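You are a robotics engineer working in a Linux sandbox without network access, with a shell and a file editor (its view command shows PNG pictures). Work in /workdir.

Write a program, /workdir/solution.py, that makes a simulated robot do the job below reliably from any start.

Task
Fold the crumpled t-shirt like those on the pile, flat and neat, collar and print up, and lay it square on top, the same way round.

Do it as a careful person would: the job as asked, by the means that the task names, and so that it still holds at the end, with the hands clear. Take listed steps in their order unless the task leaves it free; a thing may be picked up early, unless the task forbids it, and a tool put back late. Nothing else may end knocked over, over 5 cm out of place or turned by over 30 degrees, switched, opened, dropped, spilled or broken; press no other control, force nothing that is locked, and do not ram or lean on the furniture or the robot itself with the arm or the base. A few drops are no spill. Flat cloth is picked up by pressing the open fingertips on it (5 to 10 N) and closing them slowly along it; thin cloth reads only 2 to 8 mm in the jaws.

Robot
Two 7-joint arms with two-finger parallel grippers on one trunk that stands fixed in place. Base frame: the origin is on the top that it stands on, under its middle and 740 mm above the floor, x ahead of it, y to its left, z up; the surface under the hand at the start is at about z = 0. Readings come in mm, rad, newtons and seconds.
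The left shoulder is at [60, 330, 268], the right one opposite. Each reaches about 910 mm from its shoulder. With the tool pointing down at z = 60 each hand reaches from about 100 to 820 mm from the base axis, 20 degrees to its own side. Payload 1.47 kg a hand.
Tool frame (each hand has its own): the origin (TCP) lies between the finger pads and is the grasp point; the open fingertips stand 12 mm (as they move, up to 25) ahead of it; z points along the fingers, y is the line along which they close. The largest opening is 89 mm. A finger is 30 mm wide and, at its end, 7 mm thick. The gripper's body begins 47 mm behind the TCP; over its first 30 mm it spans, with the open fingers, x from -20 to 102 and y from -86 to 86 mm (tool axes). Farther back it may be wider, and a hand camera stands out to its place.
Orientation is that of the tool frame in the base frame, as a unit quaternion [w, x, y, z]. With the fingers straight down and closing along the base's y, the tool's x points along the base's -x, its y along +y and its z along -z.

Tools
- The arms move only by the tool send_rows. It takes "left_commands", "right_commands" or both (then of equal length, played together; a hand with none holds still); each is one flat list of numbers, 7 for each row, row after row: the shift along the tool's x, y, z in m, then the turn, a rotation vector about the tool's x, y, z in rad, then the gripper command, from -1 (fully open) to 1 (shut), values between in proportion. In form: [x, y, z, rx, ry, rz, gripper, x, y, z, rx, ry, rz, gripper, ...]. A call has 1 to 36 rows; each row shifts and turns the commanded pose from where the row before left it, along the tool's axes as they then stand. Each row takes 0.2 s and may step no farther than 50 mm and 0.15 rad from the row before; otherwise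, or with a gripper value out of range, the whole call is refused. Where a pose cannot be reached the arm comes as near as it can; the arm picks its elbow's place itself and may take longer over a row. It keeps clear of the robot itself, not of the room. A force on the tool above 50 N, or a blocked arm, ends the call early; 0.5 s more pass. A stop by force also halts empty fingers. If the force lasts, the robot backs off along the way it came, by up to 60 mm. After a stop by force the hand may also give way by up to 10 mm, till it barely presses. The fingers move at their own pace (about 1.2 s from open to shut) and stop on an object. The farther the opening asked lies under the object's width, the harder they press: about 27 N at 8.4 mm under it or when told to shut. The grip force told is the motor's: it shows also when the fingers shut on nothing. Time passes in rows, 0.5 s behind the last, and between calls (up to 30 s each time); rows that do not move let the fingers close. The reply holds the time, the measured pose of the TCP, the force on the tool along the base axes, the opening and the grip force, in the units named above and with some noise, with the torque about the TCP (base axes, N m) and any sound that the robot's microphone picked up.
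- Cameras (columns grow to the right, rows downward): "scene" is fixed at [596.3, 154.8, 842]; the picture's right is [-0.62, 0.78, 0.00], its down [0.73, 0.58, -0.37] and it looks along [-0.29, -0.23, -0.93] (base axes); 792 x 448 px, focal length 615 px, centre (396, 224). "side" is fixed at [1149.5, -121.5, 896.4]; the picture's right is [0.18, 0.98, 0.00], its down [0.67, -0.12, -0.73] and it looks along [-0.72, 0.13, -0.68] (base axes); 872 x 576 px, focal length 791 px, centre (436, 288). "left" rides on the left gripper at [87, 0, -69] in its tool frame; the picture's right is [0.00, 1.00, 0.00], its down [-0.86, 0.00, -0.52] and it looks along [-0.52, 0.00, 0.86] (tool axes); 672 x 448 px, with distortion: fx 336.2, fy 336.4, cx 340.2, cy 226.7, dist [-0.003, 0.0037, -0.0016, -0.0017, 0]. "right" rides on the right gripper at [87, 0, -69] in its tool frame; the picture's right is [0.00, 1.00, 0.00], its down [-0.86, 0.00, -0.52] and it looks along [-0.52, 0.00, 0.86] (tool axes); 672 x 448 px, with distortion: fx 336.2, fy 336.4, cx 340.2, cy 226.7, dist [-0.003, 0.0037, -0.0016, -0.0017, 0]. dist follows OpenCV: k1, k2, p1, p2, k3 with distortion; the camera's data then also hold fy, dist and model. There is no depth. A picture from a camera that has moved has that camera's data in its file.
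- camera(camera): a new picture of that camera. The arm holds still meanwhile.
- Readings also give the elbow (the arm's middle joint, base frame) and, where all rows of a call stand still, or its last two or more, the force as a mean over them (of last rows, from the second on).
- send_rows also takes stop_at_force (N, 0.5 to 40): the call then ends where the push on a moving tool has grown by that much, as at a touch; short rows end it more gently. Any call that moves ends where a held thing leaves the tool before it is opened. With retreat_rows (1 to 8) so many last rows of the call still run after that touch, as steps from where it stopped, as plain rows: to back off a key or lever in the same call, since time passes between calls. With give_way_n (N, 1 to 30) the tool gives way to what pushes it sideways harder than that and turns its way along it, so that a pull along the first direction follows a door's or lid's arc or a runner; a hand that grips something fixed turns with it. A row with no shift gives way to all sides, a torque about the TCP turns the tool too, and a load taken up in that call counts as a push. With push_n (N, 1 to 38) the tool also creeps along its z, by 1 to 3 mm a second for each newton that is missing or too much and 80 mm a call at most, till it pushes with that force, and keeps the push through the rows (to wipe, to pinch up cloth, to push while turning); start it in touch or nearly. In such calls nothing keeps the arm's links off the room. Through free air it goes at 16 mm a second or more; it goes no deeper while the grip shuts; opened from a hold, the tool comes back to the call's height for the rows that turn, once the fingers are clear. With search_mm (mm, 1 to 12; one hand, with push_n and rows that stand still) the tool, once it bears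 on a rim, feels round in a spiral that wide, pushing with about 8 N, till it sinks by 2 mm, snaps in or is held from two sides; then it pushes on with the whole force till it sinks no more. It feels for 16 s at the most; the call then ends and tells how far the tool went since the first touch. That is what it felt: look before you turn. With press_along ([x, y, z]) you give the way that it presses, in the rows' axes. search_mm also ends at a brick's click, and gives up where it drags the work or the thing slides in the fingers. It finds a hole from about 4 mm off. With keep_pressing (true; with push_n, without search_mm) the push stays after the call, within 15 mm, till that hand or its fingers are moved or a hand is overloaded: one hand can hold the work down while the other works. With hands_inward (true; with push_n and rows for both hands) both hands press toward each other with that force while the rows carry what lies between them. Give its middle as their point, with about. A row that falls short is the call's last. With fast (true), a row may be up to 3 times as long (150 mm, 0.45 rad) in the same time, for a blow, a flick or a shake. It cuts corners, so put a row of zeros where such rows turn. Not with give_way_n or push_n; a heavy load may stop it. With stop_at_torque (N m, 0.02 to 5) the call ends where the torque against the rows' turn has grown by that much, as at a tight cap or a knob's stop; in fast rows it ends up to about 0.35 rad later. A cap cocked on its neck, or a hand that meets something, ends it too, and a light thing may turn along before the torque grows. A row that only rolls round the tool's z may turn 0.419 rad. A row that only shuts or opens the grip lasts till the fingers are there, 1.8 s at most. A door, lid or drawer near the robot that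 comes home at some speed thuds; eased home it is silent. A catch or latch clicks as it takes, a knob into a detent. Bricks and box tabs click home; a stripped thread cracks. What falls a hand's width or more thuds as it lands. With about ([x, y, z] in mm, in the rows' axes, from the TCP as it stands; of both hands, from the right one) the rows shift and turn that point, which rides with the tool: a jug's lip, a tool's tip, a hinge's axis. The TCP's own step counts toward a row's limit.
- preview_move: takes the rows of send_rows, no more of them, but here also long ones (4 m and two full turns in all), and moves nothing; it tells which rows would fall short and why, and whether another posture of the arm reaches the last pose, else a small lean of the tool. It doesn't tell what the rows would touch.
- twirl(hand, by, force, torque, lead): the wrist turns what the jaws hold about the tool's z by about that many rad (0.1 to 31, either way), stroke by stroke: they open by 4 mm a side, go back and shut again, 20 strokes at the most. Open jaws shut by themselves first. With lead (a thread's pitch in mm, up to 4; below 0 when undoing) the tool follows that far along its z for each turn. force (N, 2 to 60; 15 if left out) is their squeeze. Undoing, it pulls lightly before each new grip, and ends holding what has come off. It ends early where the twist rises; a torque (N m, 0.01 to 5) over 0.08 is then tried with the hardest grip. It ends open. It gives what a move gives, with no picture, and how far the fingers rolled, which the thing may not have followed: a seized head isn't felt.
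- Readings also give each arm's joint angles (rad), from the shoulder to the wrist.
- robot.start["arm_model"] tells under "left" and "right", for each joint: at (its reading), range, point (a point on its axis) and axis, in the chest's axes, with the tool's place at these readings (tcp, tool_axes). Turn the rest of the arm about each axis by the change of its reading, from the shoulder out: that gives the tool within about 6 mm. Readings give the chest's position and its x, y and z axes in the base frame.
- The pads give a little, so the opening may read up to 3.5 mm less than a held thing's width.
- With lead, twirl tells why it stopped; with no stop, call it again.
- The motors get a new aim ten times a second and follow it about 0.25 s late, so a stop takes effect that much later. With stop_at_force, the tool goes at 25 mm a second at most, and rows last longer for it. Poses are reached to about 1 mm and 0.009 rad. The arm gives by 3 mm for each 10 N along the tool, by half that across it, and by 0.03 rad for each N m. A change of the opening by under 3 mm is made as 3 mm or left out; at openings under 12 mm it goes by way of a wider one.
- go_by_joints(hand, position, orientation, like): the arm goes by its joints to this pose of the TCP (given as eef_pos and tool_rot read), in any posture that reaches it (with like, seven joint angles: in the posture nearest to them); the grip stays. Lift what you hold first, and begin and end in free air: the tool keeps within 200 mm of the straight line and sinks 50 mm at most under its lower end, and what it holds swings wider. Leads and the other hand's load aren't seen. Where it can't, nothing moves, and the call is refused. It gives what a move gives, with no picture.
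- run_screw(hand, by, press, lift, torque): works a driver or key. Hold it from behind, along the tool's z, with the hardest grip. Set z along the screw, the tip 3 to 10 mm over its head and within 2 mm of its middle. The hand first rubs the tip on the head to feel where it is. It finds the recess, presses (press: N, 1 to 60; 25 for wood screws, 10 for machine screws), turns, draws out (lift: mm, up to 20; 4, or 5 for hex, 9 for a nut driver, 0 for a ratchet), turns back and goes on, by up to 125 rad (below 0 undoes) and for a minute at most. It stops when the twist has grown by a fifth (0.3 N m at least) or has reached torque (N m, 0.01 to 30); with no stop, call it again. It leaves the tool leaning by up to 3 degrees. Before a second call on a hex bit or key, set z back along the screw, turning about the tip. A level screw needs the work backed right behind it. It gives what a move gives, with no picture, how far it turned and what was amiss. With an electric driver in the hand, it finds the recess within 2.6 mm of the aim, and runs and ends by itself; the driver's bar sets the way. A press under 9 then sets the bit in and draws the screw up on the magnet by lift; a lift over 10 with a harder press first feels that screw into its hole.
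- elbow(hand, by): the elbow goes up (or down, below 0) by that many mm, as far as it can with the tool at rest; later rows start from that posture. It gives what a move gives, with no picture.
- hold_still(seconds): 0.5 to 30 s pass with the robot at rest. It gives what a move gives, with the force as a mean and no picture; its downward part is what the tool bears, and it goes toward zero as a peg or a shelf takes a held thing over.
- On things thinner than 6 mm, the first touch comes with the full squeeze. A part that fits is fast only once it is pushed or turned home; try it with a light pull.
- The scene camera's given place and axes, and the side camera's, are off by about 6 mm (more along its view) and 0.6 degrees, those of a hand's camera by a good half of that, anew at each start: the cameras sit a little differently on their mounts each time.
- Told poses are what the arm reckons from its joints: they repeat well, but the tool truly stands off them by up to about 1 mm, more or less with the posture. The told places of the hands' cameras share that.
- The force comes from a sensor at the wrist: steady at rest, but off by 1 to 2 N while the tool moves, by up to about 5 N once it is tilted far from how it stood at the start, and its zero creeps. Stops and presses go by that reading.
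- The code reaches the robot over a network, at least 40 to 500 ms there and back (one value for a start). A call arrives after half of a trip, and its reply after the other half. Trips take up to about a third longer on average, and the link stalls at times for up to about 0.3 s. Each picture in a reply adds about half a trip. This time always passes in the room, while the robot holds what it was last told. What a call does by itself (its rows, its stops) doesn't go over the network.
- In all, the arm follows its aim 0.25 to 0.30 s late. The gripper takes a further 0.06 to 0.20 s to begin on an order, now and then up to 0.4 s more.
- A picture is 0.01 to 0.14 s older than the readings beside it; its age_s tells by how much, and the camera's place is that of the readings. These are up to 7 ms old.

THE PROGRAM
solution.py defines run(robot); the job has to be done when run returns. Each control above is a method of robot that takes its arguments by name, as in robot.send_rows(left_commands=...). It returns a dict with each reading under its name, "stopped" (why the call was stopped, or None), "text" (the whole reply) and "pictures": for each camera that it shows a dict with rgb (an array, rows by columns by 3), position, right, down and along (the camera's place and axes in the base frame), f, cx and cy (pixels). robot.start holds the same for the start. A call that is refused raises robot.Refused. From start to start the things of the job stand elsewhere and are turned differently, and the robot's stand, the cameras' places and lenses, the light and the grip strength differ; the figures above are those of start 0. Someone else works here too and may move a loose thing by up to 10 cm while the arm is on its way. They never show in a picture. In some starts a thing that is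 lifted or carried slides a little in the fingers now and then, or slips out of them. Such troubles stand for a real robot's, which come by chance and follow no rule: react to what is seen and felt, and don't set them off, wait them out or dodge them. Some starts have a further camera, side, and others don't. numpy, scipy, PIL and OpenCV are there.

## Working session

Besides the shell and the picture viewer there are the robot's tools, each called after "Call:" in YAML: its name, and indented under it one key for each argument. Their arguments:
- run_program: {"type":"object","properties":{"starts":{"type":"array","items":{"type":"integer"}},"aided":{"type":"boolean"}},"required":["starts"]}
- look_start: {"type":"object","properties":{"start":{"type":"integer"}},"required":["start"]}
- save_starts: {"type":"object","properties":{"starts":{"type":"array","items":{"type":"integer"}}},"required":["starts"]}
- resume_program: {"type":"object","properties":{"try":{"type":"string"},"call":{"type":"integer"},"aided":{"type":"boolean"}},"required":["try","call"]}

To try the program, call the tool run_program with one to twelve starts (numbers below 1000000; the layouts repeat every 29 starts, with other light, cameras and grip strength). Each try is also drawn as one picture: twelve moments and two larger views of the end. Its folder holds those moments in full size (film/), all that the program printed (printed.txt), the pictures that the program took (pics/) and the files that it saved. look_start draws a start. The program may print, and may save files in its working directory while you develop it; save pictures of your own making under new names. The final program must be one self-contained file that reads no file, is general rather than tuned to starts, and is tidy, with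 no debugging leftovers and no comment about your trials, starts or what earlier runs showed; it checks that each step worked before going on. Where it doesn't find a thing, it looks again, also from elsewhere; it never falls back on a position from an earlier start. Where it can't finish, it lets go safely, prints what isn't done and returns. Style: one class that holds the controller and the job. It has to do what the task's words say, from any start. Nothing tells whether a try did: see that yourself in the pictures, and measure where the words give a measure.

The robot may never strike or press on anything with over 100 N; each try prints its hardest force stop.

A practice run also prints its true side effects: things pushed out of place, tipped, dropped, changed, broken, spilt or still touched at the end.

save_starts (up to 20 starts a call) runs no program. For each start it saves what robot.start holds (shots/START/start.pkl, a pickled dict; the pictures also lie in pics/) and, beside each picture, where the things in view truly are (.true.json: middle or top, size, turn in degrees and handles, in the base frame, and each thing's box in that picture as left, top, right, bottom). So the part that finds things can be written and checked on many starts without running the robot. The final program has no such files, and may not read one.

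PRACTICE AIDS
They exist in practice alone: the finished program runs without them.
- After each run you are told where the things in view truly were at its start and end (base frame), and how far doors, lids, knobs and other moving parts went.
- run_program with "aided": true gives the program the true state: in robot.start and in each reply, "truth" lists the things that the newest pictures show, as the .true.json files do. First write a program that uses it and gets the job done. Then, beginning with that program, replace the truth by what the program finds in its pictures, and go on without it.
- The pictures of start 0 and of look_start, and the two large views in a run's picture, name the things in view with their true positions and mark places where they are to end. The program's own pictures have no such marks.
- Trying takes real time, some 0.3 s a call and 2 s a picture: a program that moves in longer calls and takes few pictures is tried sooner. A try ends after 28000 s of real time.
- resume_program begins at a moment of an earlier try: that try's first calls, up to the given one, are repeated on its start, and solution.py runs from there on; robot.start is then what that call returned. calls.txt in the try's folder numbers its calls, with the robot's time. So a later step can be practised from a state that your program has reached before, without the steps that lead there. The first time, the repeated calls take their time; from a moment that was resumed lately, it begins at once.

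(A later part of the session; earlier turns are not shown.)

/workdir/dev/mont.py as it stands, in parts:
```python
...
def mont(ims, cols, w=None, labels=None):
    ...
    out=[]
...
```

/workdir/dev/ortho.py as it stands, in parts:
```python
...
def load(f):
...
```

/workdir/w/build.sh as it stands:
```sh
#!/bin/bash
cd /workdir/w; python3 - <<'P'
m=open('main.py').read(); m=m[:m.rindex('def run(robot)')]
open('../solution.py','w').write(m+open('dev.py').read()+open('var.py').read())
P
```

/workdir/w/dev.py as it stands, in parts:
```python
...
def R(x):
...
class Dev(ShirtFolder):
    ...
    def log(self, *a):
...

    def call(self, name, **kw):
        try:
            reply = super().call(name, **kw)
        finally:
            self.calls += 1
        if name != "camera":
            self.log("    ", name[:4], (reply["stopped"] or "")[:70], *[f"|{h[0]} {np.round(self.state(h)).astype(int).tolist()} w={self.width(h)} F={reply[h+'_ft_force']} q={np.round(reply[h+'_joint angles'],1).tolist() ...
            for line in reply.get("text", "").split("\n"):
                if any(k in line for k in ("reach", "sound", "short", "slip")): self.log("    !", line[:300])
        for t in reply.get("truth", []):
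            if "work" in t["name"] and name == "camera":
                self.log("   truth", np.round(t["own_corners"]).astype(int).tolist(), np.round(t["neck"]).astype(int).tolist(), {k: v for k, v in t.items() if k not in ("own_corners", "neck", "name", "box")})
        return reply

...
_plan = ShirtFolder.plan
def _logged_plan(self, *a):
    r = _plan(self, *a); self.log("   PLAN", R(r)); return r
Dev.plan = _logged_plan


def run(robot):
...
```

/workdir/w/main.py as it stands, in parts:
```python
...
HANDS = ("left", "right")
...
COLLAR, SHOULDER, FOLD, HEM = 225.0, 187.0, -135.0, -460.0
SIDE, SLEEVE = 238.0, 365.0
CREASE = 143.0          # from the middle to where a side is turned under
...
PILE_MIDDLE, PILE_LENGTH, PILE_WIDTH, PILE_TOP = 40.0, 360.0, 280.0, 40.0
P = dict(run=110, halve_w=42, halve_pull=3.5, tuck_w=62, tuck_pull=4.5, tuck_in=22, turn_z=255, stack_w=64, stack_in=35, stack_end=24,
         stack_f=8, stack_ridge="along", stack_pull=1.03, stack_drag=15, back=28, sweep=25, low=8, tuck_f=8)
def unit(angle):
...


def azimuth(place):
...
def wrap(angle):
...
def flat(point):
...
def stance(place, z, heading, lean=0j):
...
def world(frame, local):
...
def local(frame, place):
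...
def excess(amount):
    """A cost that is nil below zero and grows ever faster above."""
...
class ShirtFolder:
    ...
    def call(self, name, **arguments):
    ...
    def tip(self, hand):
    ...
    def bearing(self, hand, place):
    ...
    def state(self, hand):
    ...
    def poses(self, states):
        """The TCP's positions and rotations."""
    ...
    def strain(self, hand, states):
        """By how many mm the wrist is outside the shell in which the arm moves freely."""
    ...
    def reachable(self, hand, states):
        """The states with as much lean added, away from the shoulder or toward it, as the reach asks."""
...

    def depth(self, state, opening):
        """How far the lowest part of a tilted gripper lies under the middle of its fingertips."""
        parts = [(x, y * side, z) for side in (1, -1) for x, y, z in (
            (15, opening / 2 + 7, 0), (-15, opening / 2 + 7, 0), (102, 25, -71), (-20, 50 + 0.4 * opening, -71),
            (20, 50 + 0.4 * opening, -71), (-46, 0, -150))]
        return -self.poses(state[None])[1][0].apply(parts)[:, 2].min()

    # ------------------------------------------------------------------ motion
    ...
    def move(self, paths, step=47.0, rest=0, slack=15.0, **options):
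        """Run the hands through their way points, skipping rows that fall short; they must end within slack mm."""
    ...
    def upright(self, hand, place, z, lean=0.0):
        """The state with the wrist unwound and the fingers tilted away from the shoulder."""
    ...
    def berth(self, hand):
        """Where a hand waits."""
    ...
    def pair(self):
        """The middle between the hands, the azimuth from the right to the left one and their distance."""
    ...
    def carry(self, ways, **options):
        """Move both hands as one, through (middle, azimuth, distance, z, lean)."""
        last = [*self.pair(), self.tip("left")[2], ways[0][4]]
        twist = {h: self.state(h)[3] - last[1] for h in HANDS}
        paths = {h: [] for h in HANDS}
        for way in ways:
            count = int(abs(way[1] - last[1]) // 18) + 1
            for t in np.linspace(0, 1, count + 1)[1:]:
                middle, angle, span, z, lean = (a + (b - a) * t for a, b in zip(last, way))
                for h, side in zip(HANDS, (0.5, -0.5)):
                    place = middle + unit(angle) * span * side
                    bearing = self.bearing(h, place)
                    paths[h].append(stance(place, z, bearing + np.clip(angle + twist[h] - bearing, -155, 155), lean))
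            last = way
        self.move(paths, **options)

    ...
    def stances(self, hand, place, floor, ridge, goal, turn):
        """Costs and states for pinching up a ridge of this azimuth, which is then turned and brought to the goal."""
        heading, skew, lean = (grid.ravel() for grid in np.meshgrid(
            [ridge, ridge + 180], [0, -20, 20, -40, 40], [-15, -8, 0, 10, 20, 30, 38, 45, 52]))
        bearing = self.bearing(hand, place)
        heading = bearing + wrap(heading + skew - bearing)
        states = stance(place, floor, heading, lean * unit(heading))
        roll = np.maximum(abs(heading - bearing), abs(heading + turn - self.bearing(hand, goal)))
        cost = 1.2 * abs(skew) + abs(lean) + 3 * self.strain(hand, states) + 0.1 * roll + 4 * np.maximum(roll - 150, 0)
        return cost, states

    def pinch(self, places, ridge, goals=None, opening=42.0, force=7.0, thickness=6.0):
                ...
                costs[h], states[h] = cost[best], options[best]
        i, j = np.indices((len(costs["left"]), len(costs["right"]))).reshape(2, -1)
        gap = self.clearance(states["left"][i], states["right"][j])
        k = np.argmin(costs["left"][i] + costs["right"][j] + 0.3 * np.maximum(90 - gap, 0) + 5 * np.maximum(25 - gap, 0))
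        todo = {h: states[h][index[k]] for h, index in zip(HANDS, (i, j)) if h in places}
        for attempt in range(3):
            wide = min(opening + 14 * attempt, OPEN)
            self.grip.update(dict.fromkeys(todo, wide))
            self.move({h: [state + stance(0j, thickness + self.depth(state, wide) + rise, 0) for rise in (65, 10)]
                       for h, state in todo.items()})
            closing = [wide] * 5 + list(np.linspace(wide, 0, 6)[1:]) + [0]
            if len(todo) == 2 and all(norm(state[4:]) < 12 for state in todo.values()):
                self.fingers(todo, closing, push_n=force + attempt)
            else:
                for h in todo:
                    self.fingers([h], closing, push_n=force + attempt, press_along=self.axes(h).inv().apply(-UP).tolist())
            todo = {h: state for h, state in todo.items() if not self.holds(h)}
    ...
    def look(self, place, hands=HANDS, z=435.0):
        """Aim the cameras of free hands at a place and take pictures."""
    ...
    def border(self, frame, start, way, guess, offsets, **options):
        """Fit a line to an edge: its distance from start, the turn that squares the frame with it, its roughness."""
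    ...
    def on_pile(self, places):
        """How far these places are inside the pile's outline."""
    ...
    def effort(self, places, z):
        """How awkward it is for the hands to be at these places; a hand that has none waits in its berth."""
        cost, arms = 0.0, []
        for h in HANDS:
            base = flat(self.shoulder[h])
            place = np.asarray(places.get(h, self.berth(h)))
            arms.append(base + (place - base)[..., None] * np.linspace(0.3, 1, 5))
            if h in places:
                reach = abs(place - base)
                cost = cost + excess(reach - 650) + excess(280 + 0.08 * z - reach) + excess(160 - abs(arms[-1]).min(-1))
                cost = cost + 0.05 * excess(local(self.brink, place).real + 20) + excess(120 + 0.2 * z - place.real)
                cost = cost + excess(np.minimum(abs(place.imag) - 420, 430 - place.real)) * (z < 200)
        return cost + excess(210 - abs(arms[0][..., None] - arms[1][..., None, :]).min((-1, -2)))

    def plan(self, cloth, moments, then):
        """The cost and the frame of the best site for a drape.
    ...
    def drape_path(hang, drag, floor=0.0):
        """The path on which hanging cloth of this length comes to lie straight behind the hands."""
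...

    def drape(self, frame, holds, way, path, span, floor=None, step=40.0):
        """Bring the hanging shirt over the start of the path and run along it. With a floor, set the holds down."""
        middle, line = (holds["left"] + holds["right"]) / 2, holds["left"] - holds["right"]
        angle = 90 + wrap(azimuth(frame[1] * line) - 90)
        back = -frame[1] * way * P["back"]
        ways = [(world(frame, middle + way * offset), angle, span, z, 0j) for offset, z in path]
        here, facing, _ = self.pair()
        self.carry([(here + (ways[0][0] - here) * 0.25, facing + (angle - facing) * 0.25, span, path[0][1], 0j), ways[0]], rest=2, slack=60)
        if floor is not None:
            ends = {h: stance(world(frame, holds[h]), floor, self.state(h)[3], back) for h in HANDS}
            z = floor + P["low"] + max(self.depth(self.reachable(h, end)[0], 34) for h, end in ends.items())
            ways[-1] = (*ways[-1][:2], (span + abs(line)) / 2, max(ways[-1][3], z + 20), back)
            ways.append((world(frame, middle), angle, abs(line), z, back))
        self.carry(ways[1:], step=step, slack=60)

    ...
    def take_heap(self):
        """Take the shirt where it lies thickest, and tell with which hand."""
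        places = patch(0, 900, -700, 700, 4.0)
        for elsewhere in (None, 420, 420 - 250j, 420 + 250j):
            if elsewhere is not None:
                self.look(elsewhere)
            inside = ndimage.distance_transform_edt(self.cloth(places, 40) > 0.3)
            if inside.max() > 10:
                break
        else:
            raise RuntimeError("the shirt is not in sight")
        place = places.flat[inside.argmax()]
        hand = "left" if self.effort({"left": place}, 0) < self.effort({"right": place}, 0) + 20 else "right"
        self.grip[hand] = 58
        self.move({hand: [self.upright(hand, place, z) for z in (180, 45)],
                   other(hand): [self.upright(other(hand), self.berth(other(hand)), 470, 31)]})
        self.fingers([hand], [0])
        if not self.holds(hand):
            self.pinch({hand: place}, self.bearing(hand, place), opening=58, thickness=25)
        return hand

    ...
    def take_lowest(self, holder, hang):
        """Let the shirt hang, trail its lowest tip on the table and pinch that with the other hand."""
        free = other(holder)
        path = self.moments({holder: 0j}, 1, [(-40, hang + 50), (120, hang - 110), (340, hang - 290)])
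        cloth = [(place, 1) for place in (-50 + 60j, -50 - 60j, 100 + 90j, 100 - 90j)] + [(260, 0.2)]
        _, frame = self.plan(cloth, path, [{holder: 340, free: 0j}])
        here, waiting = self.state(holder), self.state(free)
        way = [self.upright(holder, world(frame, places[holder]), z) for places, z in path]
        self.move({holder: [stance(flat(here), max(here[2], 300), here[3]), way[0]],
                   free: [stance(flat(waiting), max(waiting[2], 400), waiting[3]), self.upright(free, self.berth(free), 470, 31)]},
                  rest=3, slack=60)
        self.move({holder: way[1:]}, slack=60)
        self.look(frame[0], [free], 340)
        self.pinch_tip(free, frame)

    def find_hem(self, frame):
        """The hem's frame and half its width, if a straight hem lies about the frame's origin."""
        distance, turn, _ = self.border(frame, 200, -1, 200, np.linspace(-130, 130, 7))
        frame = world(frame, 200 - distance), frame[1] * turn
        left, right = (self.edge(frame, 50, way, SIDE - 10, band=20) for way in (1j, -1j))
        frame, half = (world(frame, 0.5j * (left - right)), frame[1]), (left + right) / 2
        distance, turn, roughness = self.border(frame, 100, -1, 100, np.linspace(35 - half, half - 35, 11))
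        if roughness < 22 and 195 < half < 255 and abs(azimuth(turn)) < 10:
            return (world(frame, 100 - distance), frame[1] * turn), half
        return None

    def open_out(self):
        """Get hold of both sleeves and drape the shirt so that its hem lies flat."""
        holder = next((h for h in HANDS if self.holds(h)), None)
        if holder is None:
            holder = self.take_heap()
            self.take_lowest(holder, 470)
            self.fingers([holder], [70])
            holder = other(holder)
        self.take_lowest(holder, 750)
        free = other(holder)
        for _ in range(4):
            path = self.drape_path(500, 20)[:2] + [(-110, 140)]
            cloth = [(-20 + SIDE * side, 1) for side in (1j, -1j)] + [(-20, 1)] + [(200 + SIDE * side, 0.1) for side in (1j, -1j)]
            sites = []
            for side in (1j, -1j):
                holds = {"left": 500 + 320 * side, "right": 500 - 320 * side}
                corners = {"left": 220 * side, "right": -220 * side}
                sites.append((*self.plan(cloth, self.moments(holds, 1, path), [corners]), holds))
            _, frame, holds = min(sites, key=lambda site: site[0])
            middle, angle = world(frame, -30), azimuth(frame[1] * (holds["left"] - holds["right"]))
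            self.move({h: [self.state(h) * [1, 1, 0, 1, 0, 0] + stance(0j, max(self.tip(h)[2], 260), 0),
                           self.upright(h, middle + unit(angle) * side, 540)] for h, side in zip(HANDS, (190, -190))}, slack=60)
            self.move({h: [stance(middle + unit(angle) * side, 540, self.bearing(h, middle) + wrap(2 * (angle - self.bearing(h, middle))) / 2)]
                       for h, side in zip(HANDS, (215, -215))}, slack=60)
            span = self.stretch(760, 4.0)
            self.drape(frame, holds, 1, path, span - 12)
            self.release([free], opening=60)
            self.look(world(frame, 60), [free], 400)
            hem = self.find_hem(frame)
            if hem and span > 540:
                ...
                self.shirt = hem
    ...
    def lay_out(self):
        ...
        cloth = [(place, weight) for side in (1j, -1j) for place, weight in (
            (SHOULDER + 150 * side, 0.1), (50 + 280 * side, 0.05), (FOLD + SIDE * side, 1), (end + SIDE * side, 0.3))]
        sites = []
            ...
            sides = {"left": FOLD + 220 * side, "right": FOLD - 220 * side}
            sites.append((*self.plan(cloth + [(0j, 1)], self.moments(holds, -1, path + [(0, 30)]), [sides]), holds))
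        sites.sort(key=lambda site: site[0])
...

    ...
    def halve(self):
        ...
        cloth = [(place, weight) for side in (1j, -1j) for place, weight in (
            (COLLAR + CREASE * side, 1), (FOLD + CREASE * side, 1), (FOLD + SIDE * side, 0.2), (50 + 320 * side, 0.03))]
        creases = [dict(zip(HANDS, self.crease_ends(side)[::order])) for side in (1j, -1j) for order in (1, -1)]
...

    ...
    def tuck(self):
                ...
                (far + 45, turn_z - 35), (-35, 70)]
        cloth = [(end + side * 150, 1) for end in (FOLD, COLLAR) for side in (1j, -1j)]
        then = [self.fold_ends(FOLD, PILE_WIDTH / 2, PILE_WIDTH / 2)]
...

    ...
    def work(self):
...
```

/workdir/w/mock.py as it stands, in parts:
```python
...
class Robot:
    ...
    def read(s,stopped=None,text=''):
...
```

```bash
cd /workdir/w; cp main.py main_v1.py; python3 - <<'E'
s=open('main.py').read()
def rep(a,b,n=1):
    global s
    assert s.count(a)==n,(a,s.count(a))
    s=s.replace(a,b)
rep('''    def depth(self, state, opening):
        """How far the lowest part of a tilted gripper lies under the middle of its fingertips."""
        parts = [(x, y * side, z) for side in (1, -1) for x, y, z in (
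            (15, opening / 2 + 7, 0), (-15, opening / 2 + 7, 0), (102, 25, -71), (-20, 50 + 0.4 * opening, -71),
            (20, 50 + 0.4 * opening, -71), (-46, 0, -150))]
        return -self.poses(state[None])[1][0].apply(parts)[:, 2].min()
''','''    def depth(self, states, opening):
        """How far the lowest part of a tilted gripper lies under the middle of its fingertips."""
        parts = [(x, y * side, z) for side in (1, -1) for x, y, z in (
            (15, opening / 2 + 7, 0), (-15, opening / 2 + 7, 0), (102, 25, -71), (-20, 50 + 0.4 * opening, -71),
            (20, 50 + 0.4 * opening, -71), (-46, 0, -150))]
        return -(self.poses(states)[1].as_matrix()[:, 2] @ np.transpose(parts)).min(1)
''')
rep("thickness + self.depth(state, wide) + rise","thickness + self.depth(state[None], wide)[0] + rise")
rep('''        cost = 1.2 * abs(skew) + abs(lean) + 3 * self.strain(hand, states) + 0.1 * roll + 4 * np.maximum(roll - 150, 0)
        return cost, states''','''        cost = 1.2 * abs(skew) + abs(lean) + 3 * self.strain(hand, states) + 0.1 * roll + 4 * np.maximum(roll - 150, 0)
        arrival = self.reachable(hand, stance(goal, PILE_TOP, heading + turn))
        return cost + np.maximum(self.depth(arrival, 34) - 20, 0), states''')
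rep('''        """Move both hands as one, through (middle, azimuth, distance, z, lean)."""
        last = [*self.pair(), self.tip("left")[2], ways[0][4]]''','''        """Move both hands as one, through (middle, azimuth, distance, z, lean); the last two may be given per hand."""
        last = [*self.pair(), np.array([self.tip(h)[2] for h in HANDS]), ways[0][4]]''')
rep('''                middle, angle, span, z, lean = (a + (b - a) * t for a, b in zip(last, way))
                for h, side in zip(HANDS, (0.5, -0.5)):
''','''                middle, angle, span, heights, leans = (a + (b - a) * t for a, b in zip(last, way))
                for h, side, z, lean in np.broadcast(HANDS, (0.5, -0.5), heights, leans):
''')
rep('''                cost = cost + excess(reach - 650) + excess(280 + 0.08 * z - reach) + excess(160 - abs(arms[-1]).min(-1))
                cost = cost + 0.05 * excess(local(self.brink, place).real + 20) + excess(120 + 0.2 * z - place.real)
''','''                cost = cost + excess(reach - 690) + excess(235 + 0.08 * z - reach) + excess(150 - abs(arms[-1]).min(-1))
                cost = cost + 0.02 * excess(local(self.brink, place).real) + excess(100 + 0.12 * z - place.real)
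''')
rep('''            ends = {h: stance(world(frame, holds[h]), floor, self.state(h)[3], back) for h in HANDS}
            z = floor + P["low"] + max(self.depth(self.reachable(h, end)[0], 34) for h, end in ends.items())
            ways[-1] = (*ways[-1][:2], (span + abs(line)) / 2, max(ways[-1][3], z + 20), back)
            ways.append((world(frame, middle), angle, abs(line), z, back))
''','''            z, lean = map(np.array, zip(*(self.landing(h, world(frame, holds[h]), floor, -frame[1] * way) for h in HANDS)))
            ways[-1] = (*ways[-1][:2], (span + abs(line)) / 2, np.maximum(ways[-1][3], z + 20), lean)
            ways.append((world(frame, middle), angle, abs(line), z, lean))
''')
rep('''        back = -frame[1] * way * P["back"]
''','')
rep('''    def drape(self, frame, holds''','''    def landing(self, hand, place, floor, back):
        """The height and the lean with which a hand sets its hold down, pointing back along the cloth if it can."""
        leans = back * P["back"] * np.array([1, 0.5, 0])
        floor = max(floor, PILE_TOP * (self.on_pile(place) > -40))
        states = self.reachable(hand, stance(place, floor, self.state(hand)[3], leans))
        depths = self.depth(states, 34)
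        k = np.argmin(3 * self.strain(hand, states) + depths - abs(leans))
        return floor + P["low"] + depths[k], leans[k]

    def drape(self, frame, holds''')
rep('''        hand = "left" if self.effort({"left": place}, 0) < self.effort({"right": place}, 0) + 20 else "right"''',
    '''        hand = "left" if self.effort({"left": place}, 0) < self.effort({"right": place}, 0) + 150 else "right"''')
rep('''            path = self.drape_path(500, 20)[:2] + [(-110, 140)]
            cloth = [(-20 + SIDE * side, 1) for side in (1j, -1j)] + [(-20, 1)] + [(200 + SIDE * side, 0.1) for side in (1j, -1j)]
            sites = []
            for side in (1j, -1j):
                holds = {"left": 500 + 320 * side, "right": 500 - 320 * side}
''','''            path = [(-25, 535), (170, 330), (250, 170)]
            cloth = [(line + SIDE * side, weight) for line, weight in ((-10, 1), (110, 0.1)) for side in (1j, 0.5j, 0, -0.5j, -1j)]
            sites = []
            for side in (1j, -1j):
                holds = {"left": 320 * side, "right": -320 * side}
''')
rep('''            middle, angle = world(frame, -30), azimuth(frame[1] * (holds["left"] - holds["right"]))
            self.move({h: [self.state(h) * [1, 1, 0, 1, 0, 0] + stance(0j, max(self.tip(h)[2], 260), 0),
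                           self.upright(h, middle + unit(angle) * side, 540)] for h, side in zip(HANDS, (190, -190))}, slack=60)
            self.move({h: [stance(middle + unit(angle) * side, 540, self.bearing(h, middle) + wrap(2 * (angle - self.bearing(h, middle))) / 2)]
                       for h, side in zip(HANDS, (215, -215))}, slack=60)
''','''            self.move({h: [self.state(h) * [1, 1, 0, 1, 0, 0] + stance(0j, max(self.tip(h)[2], 260), 0),
                           self.upright(h, world(frame, 0.72 * holds[h]), 535)] for h in HANDS}, slack=60)
''')
rep('''self.border(frame, 200, -1, 200, np.linspace(-130, 130, 7))
        frame = world(frame, 200 - distance), frame[1] * turn''','''self.border(frame, 150, -1, 150, np.linspace(-130, 130, 7))
        frame = world(frame, 150 - distance), frame[1] * turn''')
rep('''            (SHOULDER + 150 * side, 0.1), (50 + 280 * side, 0.05), (FOLD + SIDE * side, 1), (end + SIDE * side, 0.3))]''',
'''            (SHOULDER + 150 * side, 0.02), (50 + 280 * side, 0.02), (20 + 90 * side, 0.3), (FOLD + 80 * side, 0.5),
            (FOLD + SIDE * side, 1), (end + SIDE * side, 0.3))]''')
rep('''self.plan(cloth + [(0j, 1)], self.moments''','''self.plan(cloth, self.moments''')
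rep('''            (COLLAR + CREASE * side, 1), (FOLD + CREASE * side, 1), (FOLD + SIDE * side, 0.2), (50 + 320 * side, 0.03))]''',
'''            (SHOULDER + CREASE * side, 0.3), (40 + CREASE * side, 0.3), (FOLD + CREASE * side, 1), (FOLD + SIDE * side, 0.2),
            (50 + 300 * side, 0.02), (COLLAR, 0.1), (40, 0.5), (FOLD, 0.5))]''')
rep('''        cloth = [(end + side * 150, 1) for end in (FOLD, COLLAR) for side in (1j, -1j)]''','''        cloth = [(end + side * 150, 1) for end in (FOLD, 40, COLLAR) for side in (1j, 0, -1j)]''')
open('main.py','w').write(s)
E
cat > var.py <<'E'

VARIANTS = {}
PATIENCE = 60
MAIN = lambda x: x.work()
E
cat > /tmp/p.py <<'E'
# plots the plans that the mock run logged
import sys,pickle,cv2,numpy as np,json
sys.path.insert(0,'/workdir/dev')
from mont import mont
exec(open('/workdir/w/main.py').read())
def px(p): return int((600-p.imag)/4),int((900-p.real)/4)
def poly(im,pts,c): cv2.polylines(im,[np.array([px(p) for p in pts])],True,c,1)
def sym(h): h=np.array(h); return np.r_[h,h.conj()[::-1]]
top=[225+72j,187+143j,165+200j,90+300j,-80+288j,-60+238j]
ims=[];labs=[]
for n in sys.argv[1:]:
    D=pickle.load(open(f'/workdir/w/mock/{n}/plans.pkl','rb'))
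    best={}
    for stage,pile,brink,cloth,mo,then,(c,f) in D:
        key=stage+str(len(mo[0][0]))+(str(mo[0][1]) if len(mo[0][0])==1 else '')
        if key not in best or c<best[key][-1][0]: best[key]=(stage,pile,brink,cloth,mo,then,(c,f))
    k=0
    for stage,pile,brink,cloth,mo,then,(c,f) in list(best.values())[:6]:
        im=np.full((250,300,3),255,np.uint8)
        poly(im,world(brink,np.array([-2000j,2000j])),(0,0,0)); poly(im,world(pile,41+sym([180+140j,-180+140j])),(0,160,0))
        for p,r in ((0j,45),(60+330j,63),(60-330j,63)): cv2.circle(im,px(p),r//4,(0,0,0))
        o={'lay_out':sym(top+[-295+238j]),'halve':sym(top+[FOLD+238j]),'tuck':sym([225+72j,187+143j,FOLD+143j])}.get(stage)
        if o is not None: poly(im,world(f,o),(200,0,0))
        for p,w in cloth: cv2.circle(im,px(world(f,p)),2,(200,0,0),-1)
        for h,col in zip(HANDS,((0,0,255),(255,0,255))):
            if h in mo[0][0]:
                pts=[world(f,m[h]) for m,z in mo]; poly(im,pts,col); cv2.circle(im,px(pts[-1]),3,col,-1)
        ims.append(im); labs.append(f'{n} {stage} {c:.0f}'); k+=1
    for _ in range(6-k): ims.append(np.zeros((250,300,3),np.uint8)); labs.append('')
cv2.imwrite('/tmp/m.png',mont(ims,6,300,labs))
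E
python3 - <<'E'
s=open('/workdir/w/dev.py').read()
s=s.replace('''    r = _plan(self, *a); self.log("   PLAN", R(r)); return r''','''    r = _plan(self, *a); self.log("   PLAN", R(r))
    import pickle
    self.__dict__.setdefault("plans", []).append((self.stage, self.pile, self.brink, *a, r)); pickle.dump(self.plans, open("plans.pkl", "wb"))
    return r''')
s=s.replace('''    def call(self, name, **kw):
        try:''','''    def call(self, name, **kw):
        if self.now["clock"] > P.get("limit", 1e9): raise TimeoutError("dev limit")
        try:''')
open('/workdir/w/dev.py','w').write(s)
E
./build.sh; (python3 mock.py ../solution.py 17 2 15 6 > a.txt 2>&1 & python3 mock.py ../solution.py 19 7 1 18 > b.txt 2>&1; wait); cat a.txt b.txt | cut -c1-400;  python3 /tmp/p.py 17 2 15 6 19 7 1 18
```

```text
variant {}
Starting over: the hem doesn't come to lie flat
clock 117.6 stage recover None
== 17 t=118 u -800..-143 v -72..198 short []
variant {}
Starting over: the fold doesn't lie square under the print
clock 159.5 stage recover None
== 2 t=160 u -634..-332 v -310..81 short []
variant {}
Starting over: the hem doesn't come to lie flat
clock 119.2 stage recover None
== 15 t=119 u -605..5 v -250..340 short []
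variant {}
clock 196.8 stage inspect [np.float64(-131.2), 216.0, np.float64(128.5), np.float64(101.2)]
== 6 t=197 u -139..142 v -185..180 short []
variant {}
Starting over: the shirt is not in sight
clock 110.4 stage recover None
== 19 t=110 u -88..171 v -85..156 short []
variant {}
Starting over: a pinch stays empty
Starting over: the shirt is not in sight
clock 65.4 stage recover None
== 7 t=65 u -670..-527 v 182..326 short []
variant {}
Starting over: the print doesn't come to lie on top
clock 100.8 stage recover None
== 1 t=101 u -368..-54 v 2..275 short []
variant {}
Starting over: the fold doesn't lie square under the print
clock 196.7 stage recover None
== 18 t=197 u -405..-47 v -544..-145 short []
```

View /tmp/m.png

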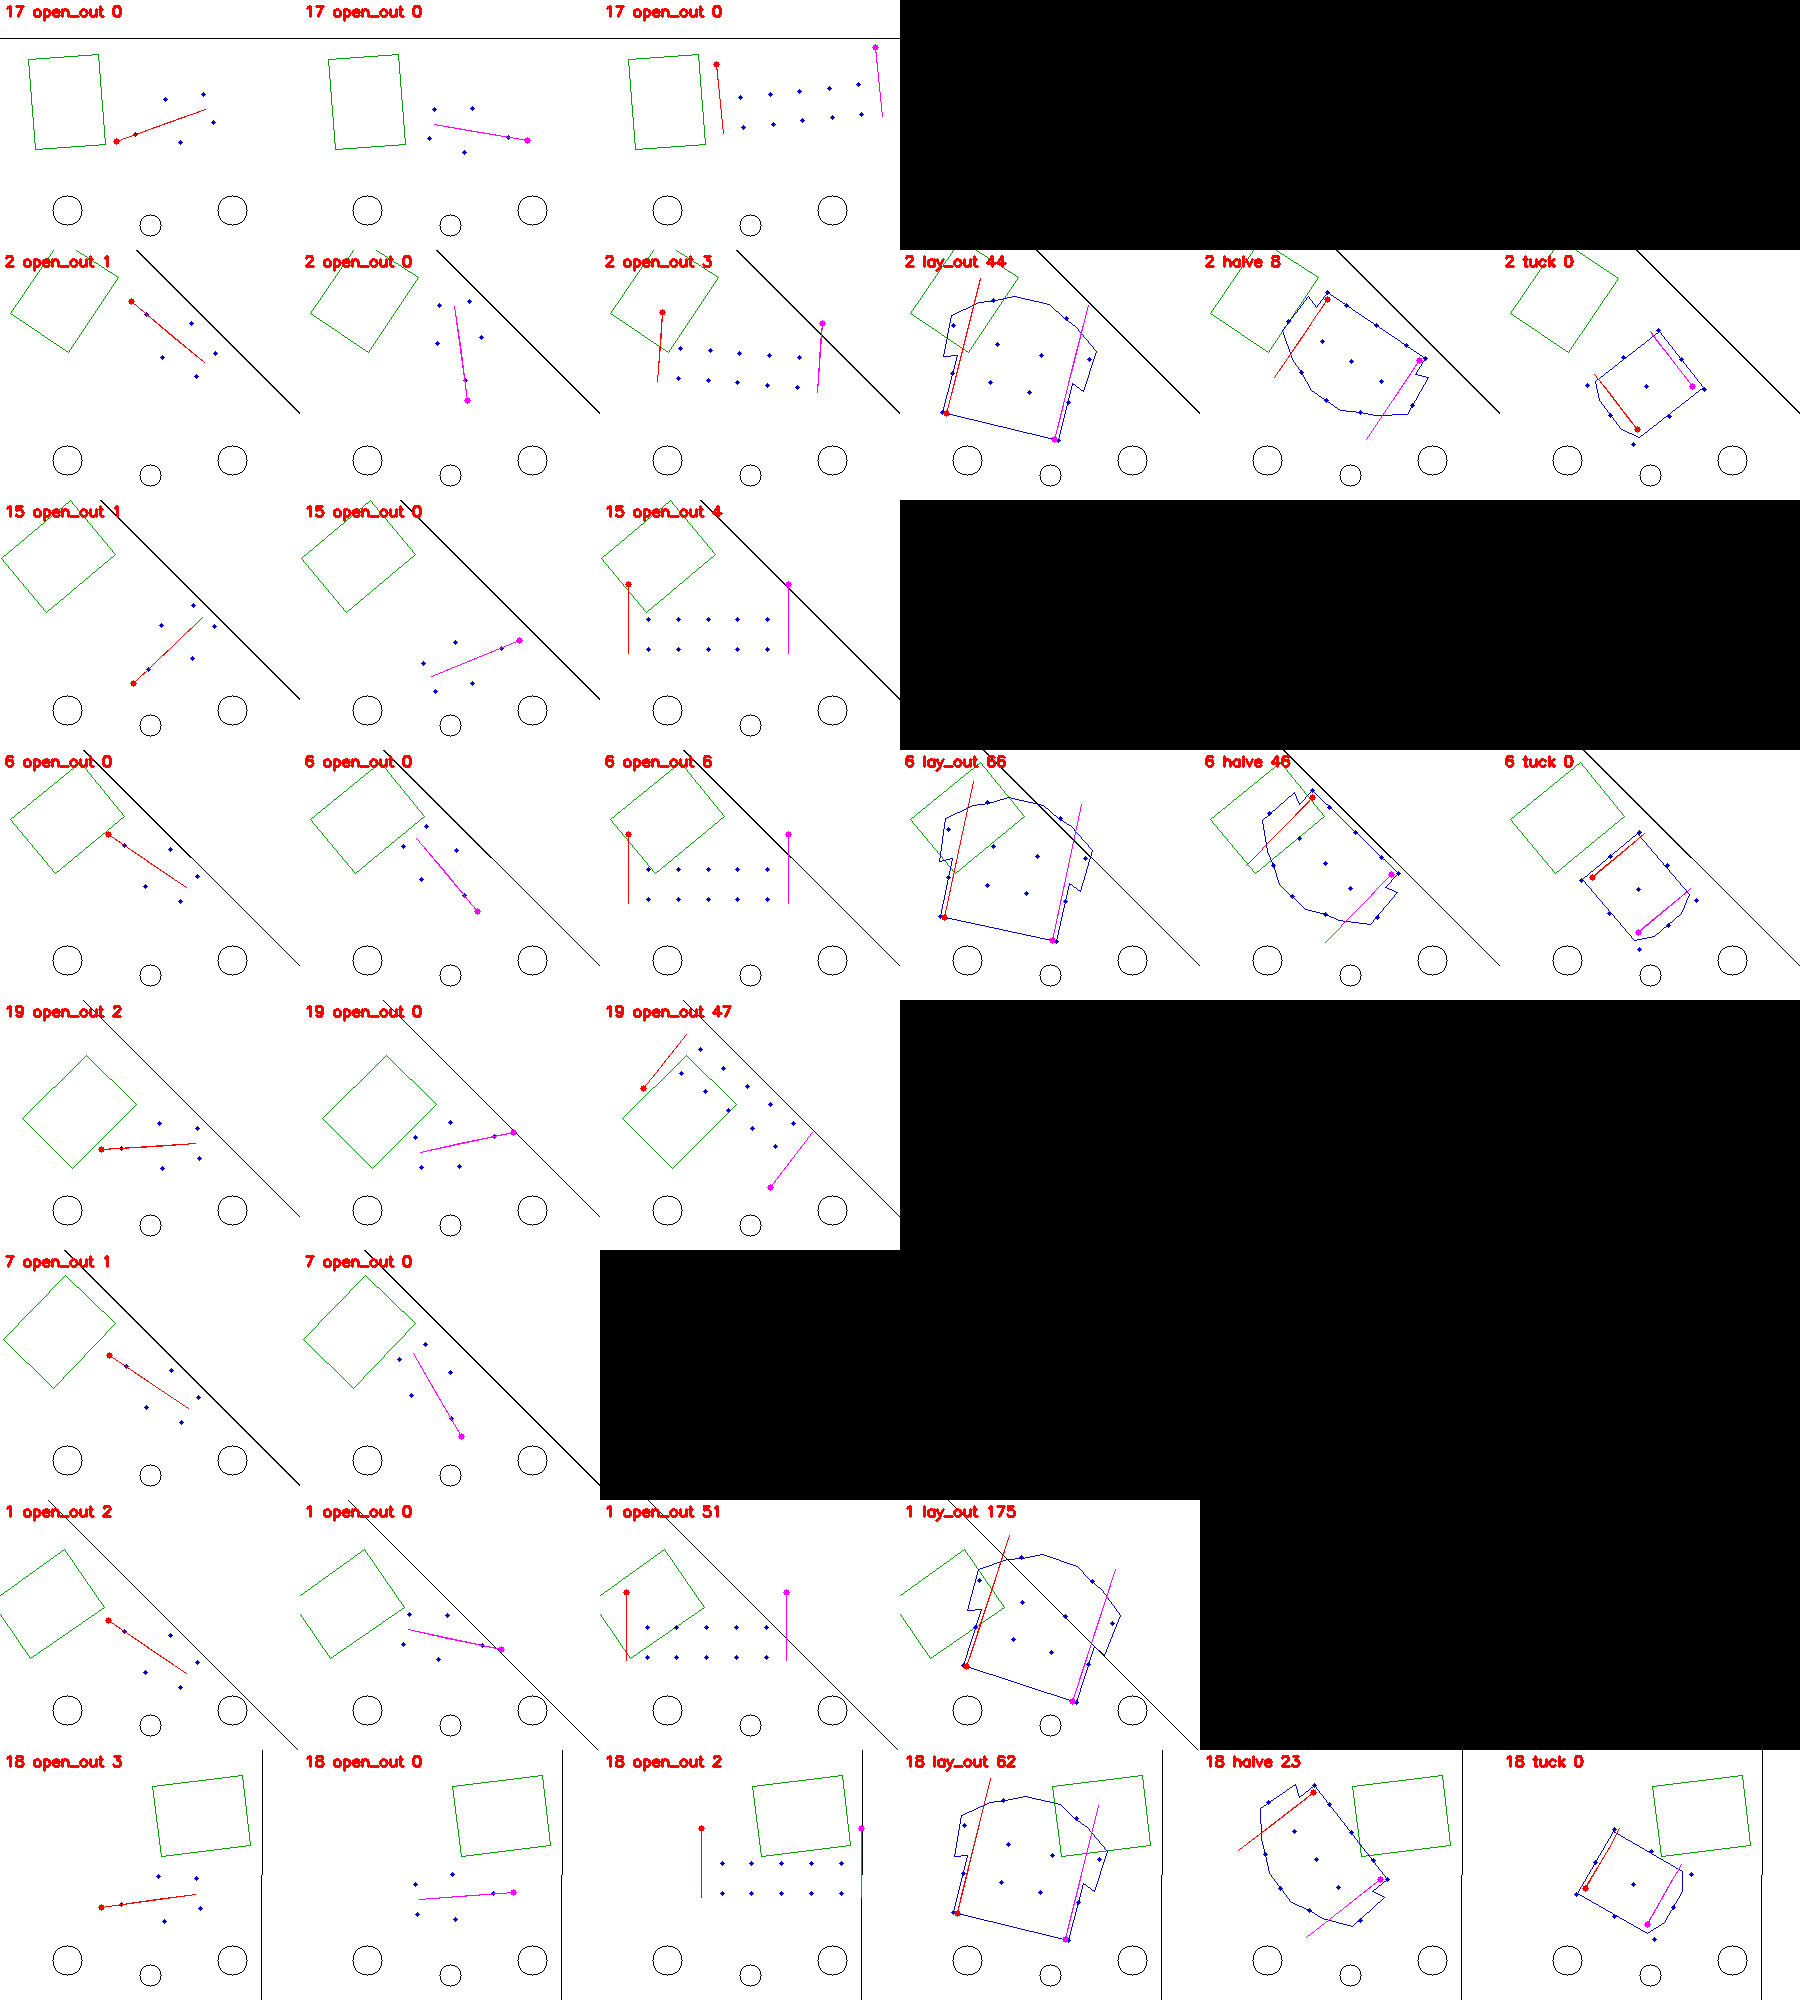

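```bash
cd /workdir; python3 dev/mont.py /tmp/a.png 6 320 w/mock/17/v*.jpg w/mock/15/v*.jpg w/mock/7/v*.jpg w/mock/2/v*.jpg w/mock/19/v*.jpg; grep -h -v "^\[.*\] t=.* w=[0-9]*      " w/mock/17/log.txt | cut -c1-200 | head -60; grep GAP w/mock/*/log.txt
```

```text
[0] t=0 w=0 variant 663 {'run': 110, 'halve_w': 42, 'halve_pull': 3.5, 'tuck_w': 62, 'tuck_pull': 4.5, 'tuck_in': 22, 'turn_z': 255, 'stack_w': 64, 'stack_in': 35, 'stack_end': 24, 'stack_f': 8, 'stac
[0] t=0 w=0 ===== survey
[4] t=6 w=1    PRINTS [[(533, 335), '-176.0deg']]
[4] t=6 w=1    FIND_PILE True
[4] t=6 w=2 ===== open_out
[6] t=10 w=2    PLAN [np.float64(0.1), [(450, -186), '110.0deg']]
[10] t=19 w=3 PINCH {'r': (454, -87)} [np.float64(121.7)] {}
[13] t=25 w=4    PLAN [np.float64(0.0), [(396, 24), '-100.0deg']]
[17] t=37 w=5 PINCH {'l': (364, 43)} [np.float64(-88.1)] {}
[19] t=42 w=5    PLAN [np.float64(0.1), [(348, -132), '-2.0deg']]
[19] t=42 w=6    PLAN [np.float64(3.2), [(504, -96), '-152.0deg']]
[21] t=47 w=6    STRETCH 759.9
[27] t=55 w=7    BORDER [np.float64(5.4), '3.8deg', np.float64(9.0)]
[27] t=55 w=7    BORDER [np.float64(89.8), '6.0deg', np.float64(25.5)]
[27] t=55 w=7    FIND_HEM None
[27] t=55 w=7 PINCH {'l': (482, 51)} [np.float64(-21.4)] {}
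[29] t=61 w=8    PLAN [np.float64(1.5), [(462, -216), '0.0deg']]
[29] t=61 w=8    PLAN [np.float64(0.1), [(540, -234), '-156.0deg']]
[31] t=65 w=8    STRETCH 660.3
[37] t=74 w=10    BORDER [np.float64(107.0), '-14.3deg', np.float64(17.2)]
[37] t=74 w=10    BORDER [np.float64(122.1), '6.1deg', np.float64(40.6)]
[37] t=74 w=10    FIND_HEM None
[37] t=74 w=10 PINCH {'r': (463, -28)} [np.float64(-140.2)] {}
[39] t=80 w=10    PLAN [np.float64(1.4), [(348, -96), '0.0deg']]
[39] t=80 w=10    PLAN [np.float64(3.8), [(504, -90), '-152.0deg']]
[41] t=84 w=11    STRETCH 510.4
[47] t=92 w=12    BORDER [np.float64(248.3), '-1.6deg', np.float64(21.8)]
[47] t=92 w=12    BORDER [np.float64(98.1), '-6.7deg', np.float64(19.0)]
[47] t=92 w=12    FIND_HEM None
[47] t=92 w=12 PINCH {'l': (257, -80)} [np.float64(0.3)] {}
[49] t=98 w=13    PLAN [np.float64(0.1), [(426, -210), '6.0deg']]
[49] t=98 w=13    PLAN [np.float64(2.0), [(522, -186), '-154.0deg']]
[51] t=102 w=13    STRETCH 660.3
[57] t=112 w=15    BORDER [np.float64(61.4), '-19.5deg', np.float64(16.4)]
[57] t=112 w=15    BORDER [np.float64(96.0), '-4.4deg', np.float64(80.6)]
[57] t=112 w=15    FIND_HEM None
[57] t=112 w=15 PINCH {'r': (489, -308)} [np.float64(18.3)] {}
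[59] t=117 w=15 FAILED the hem doesn't come to lie flat
[59] t=117 w=15 ===== recover
w/mock/0/log.txt:[13] t=25 w=2 GAP -35
w/mock/0/log.txt:[51] t=105 w=9 GAP -29
w/mock/0/log.txt:[52] t=108 w=9 GAP -5
w/mock/0/log.txt:[77] t=150 w=13 GAP 8
w/mock/0/log.txt:[79] t=157 w=13 GAP -10
w/mock/0/log.txt:[80] t=158 w=13 GAP 0
w/mock/1/log.txt:[16] t=26 w=4 GAP -50
w/mock/1/log.txt:[42] t=80 w=10 GAP 18
w/mock/15/log.txt:[13] t=26 w=3 GAP -56
w/mock/15/log.txt:[29] t=63 w=8 GAP 3
w/mock/18/log.txt:[69] t=136 w=16 GAP 1
w/mock/18/log.txt:[95] t=182 w=20 GAP 20
w/mock/18/log.txt:[97] t=189 w=21 GAP -3
w/mock/18/log.txt:[98] t=190 w=21 GAP 18
w/mock/19/log.txt:[49] t=97 w=12 GAP 1
w/mock/2/log.txt:[75] t=145 w=17 GAP -6
w/mock/2/log.txt:[77] t=152 w=18 GAP -30
w/mock/2/log.txt:[78] t=153 w=18 GAP -8
w/mock/23/log.txt:[92] t=152 w=15 GAP [-7.0, 2.0, 16.0]
w/mock/23/log.txt:[94] t=156 w=15 GAP [10.0, 7.0, 7.0, 7.0, 30.0]
w/mock/23/log.txt:[96] t=161 w=16 GAP [42.0, 30.0]
w/mock/42/log.txt:[92] t=151 w=16 GAP [19.0, 4.0]
w/mock/42/log.txt:[94] t=154 w=17 GAP [43.0, 54.0, 60.0, 60.0, 60.0, 62.0, -26.0]
w/mock/42/log.txt:[96] t=161 w=18 GAP [15.0, 80.0]
w/mock/46/log.txt:[101] t=172 w=15 GAP [27.0, 16.0]
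w/mock/46/log.txt:[103] t=175 w=16 GAP [29.0, 39.0, 46.0, 48.0, 48.0, 48.0, 53.0]
w/mock/52/log.txt:[92] t=151 w=14 GAP [-7.0, -18.0]
w/mock/52/log.txt:[98] t=162 w=15 GAP [18.0]
w/mock/55/log.txt:[90] t=154 w=16 GAP [-18.0, 9.0]
w/mock/55/log.txt:[92] t=157 w=16 GAP [9.0, 13.0, 20.0, 21.0, 21.0, 21.0, 36.0]
w/mock/55/log.txt:[94] t=164 w=17 GAP [22.0, 9.0]
w/mock/55/log.txt:[96] t=166 w=17 GAP [5.0]
w/mock/58/log.txt:[110] t=185 w=15 GAP [10.0, -12.0]
w/mock/58/log.txt:[116] t=195 w=16 GAP [13.0]
w/mock/6/log.txt:[13] t=25 w=3 GAP -20
w/mock/6/log.txt:[29] t=62 w=6 GAP 13
w/mock/6/log.txt:[85] t=161 w=15 GAP 10
w/mock/6/log.txt:[87] t=168 w=15 GAP -13
w/mock/6/log.txt:[88] t=169 w=15 GAP 9
w/mock/6/log.txt:[96] t=182 w=16 GAP 1
w/mock/6/log.txt:[97] t=184 w=16 GAP 2
w/mock/6/log.txt:[98] t=188 w=16 GAP 0
w/mock/6/log.txt:[100] t=193 w=17 GAP 0
w/mock/7/log.txt:[13] t=25 w=4 GAP -33
w/mock/7/log.txt:[24] t=51 w=6 GAP -71
w/mock/81/log.txt:[81] t=138 w=11 GAP [30.0, 7.0]
```

View /tmp/a.png

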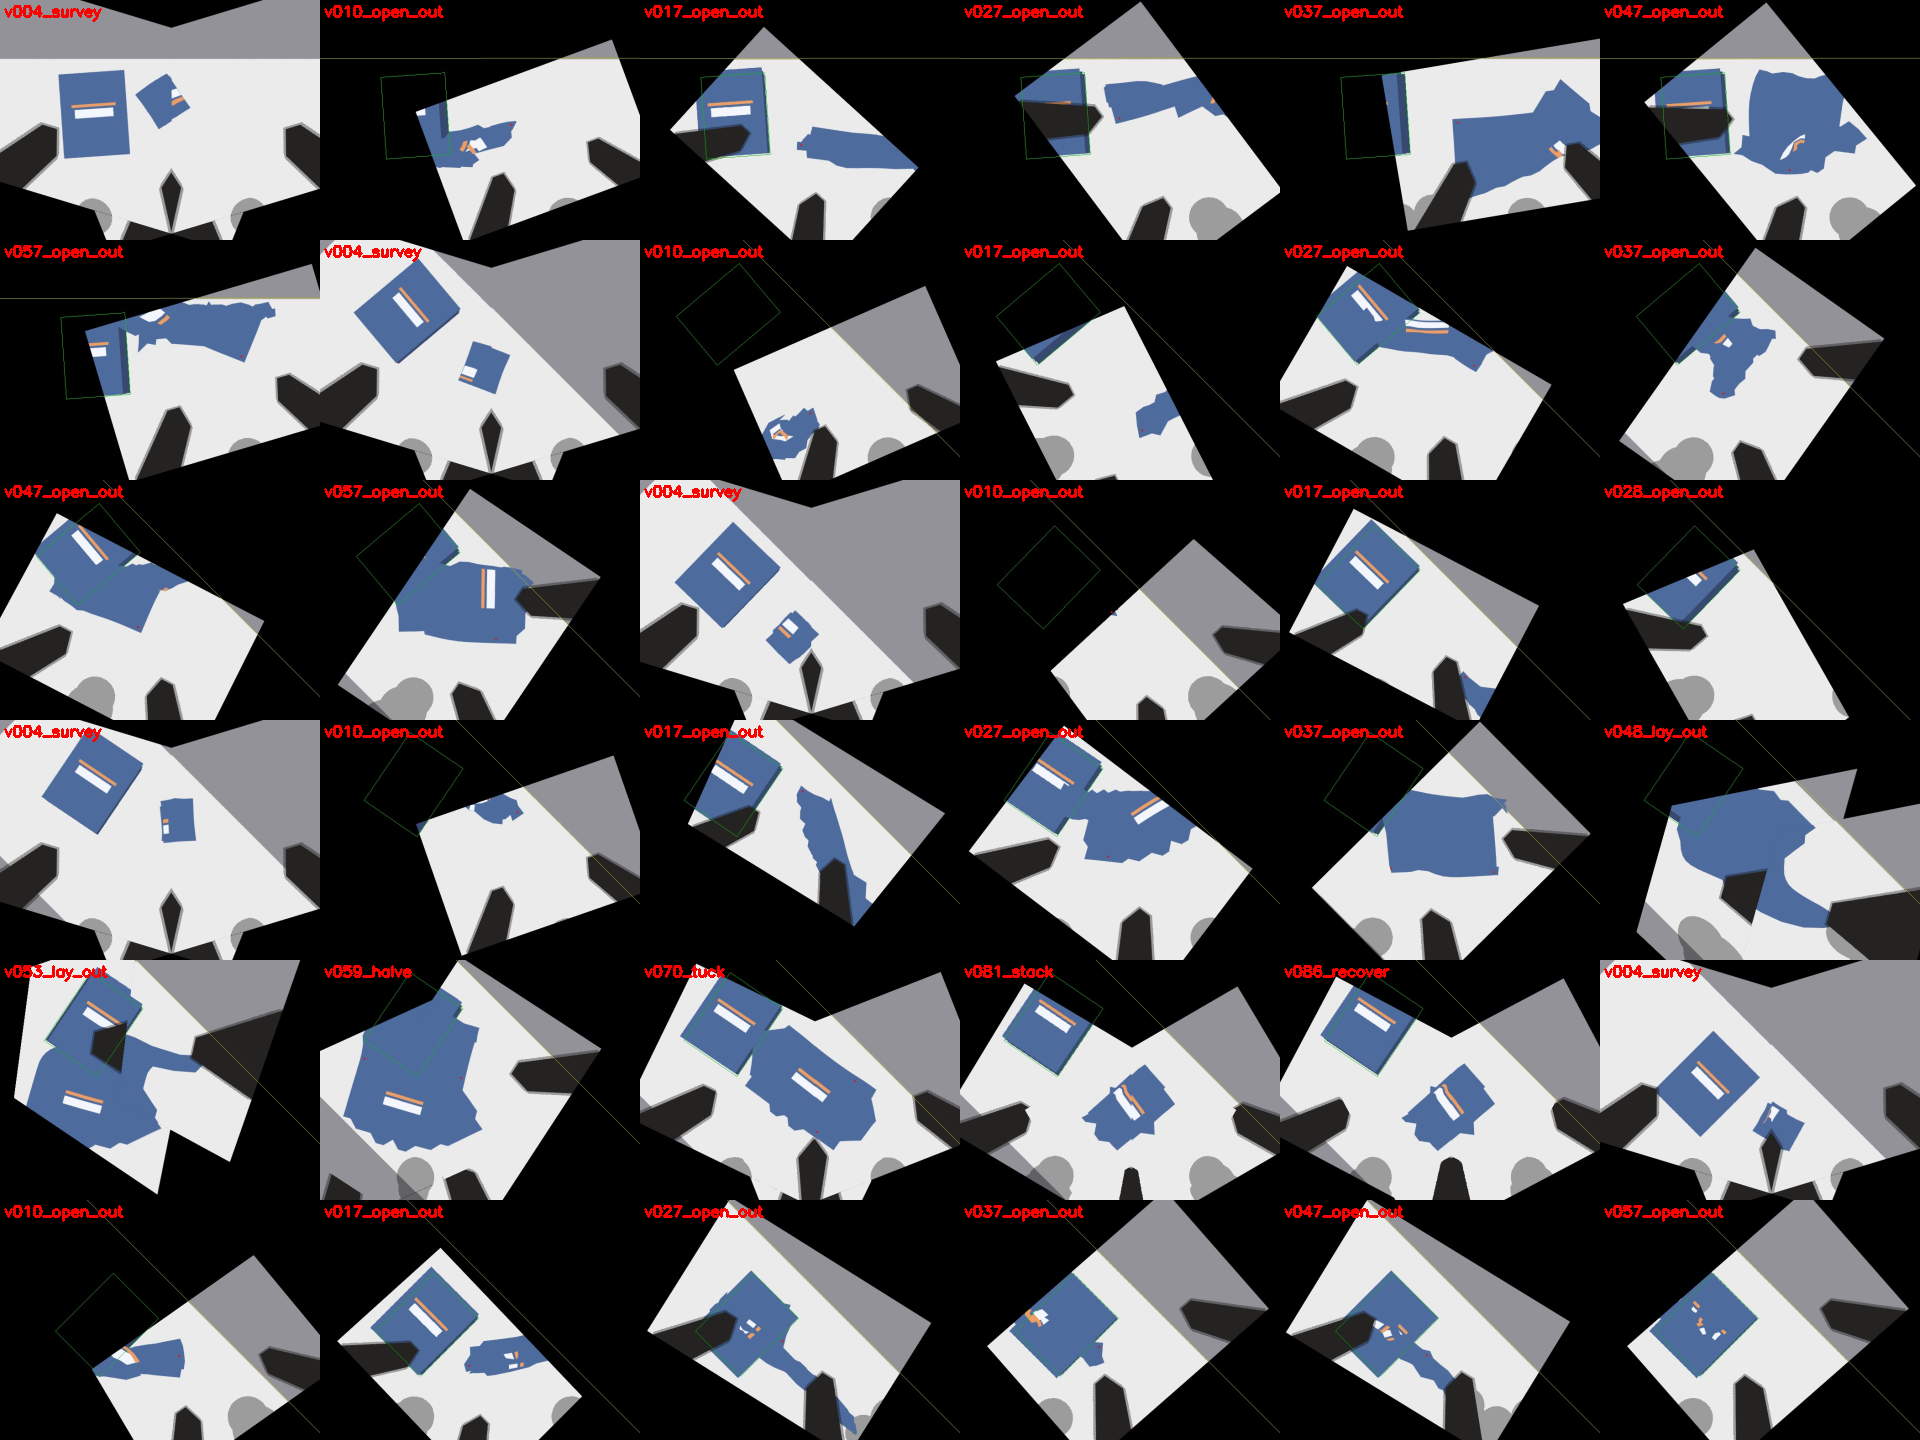

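```bash
cd /workdir/w; python3 - <<'E'
s=open('main.py').read()
def rep(a,b,n=1):
    global s
    assert s.count(a)==n,(a,s.count(a))
    s=s.replace(a,b)
rep('''        self.move({holder: [stance(flat(here), max(here[2], 300), here[3]), way[0]],
                   free: [stance(flat(waiting), max(waiting[2], 400), waiting[3]), self.upright(free, self.berth(free), 470, 31)]},
                  rest=3, slack=60)
        self.move({holder: way[1:]}, slack=60)
        self.look(frame[0], [free], 340)
''','''        self.move({holder: [stance(flat(here), max(here[2], z), here[3]) for z in (60, 380)] + way[:1],
                   free: [waiting + stance(0j, 60, 0), self.upright(free, self.berth(free), 470, 31)]}, rest=3, slack=60)
        self.move({holder: way[1:]}, slack=60)
        self.look(world(frame, 70), [free], 370)
''')
rep("self.take_lowest(holder, 470)","self.take_lowest(holder, 450)")
rep("self.look(world(frame, 60), [free], 400)","self.look(world(frame, 60), [free])")
open('main.py','w').write(s)
E
cd /workdir; python3 - <<'E'
import pickle,glob
for n in sorted(int(p.split('/')[1]) for p in glob.glob('shots/*/start.pkl')):
    s=pickle.load(open(f'shots/{n}/start.pkl','rb')); print(n,n%29,round(s['pictures']['scene']['position'][0]),'side' in s['pictures'],end=' | ')
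E
```

```text
0 0 596 True | 1 1 342 True | 2 2 458 True | 3 3 722 True | 4 4 419 True | 5 5 586 True | 6 6 533 True | 7 7 372 True | 8 8 610 True | 9 9 188 True | 10 10 456 True | 11 11 441 True | 12 12 319 True | 13 13 218 True | 14 14 593 True | 15 15 441 True | 16 16 520 True | 17 17 663 True | 18 18 165 True | 19 19 469 True | 20 20 470 True | 21 21 573 True | 22 22 616 True | 23 23 557 True | 24 24 414 True | 25 25 647 True | 26 26 623 True | 27 27 608 True | 28 28 532 True | 29 0 558 True | 30 1 336 True | 31 2 623 True | 42 13 549 True | 46 17 556 True | 52 23 590 True | 54 25 600 True | 55 26 515 True | 58 0 655 True | 75 17 630 True | 81 23 572 True | 83 25 477 True | 
```

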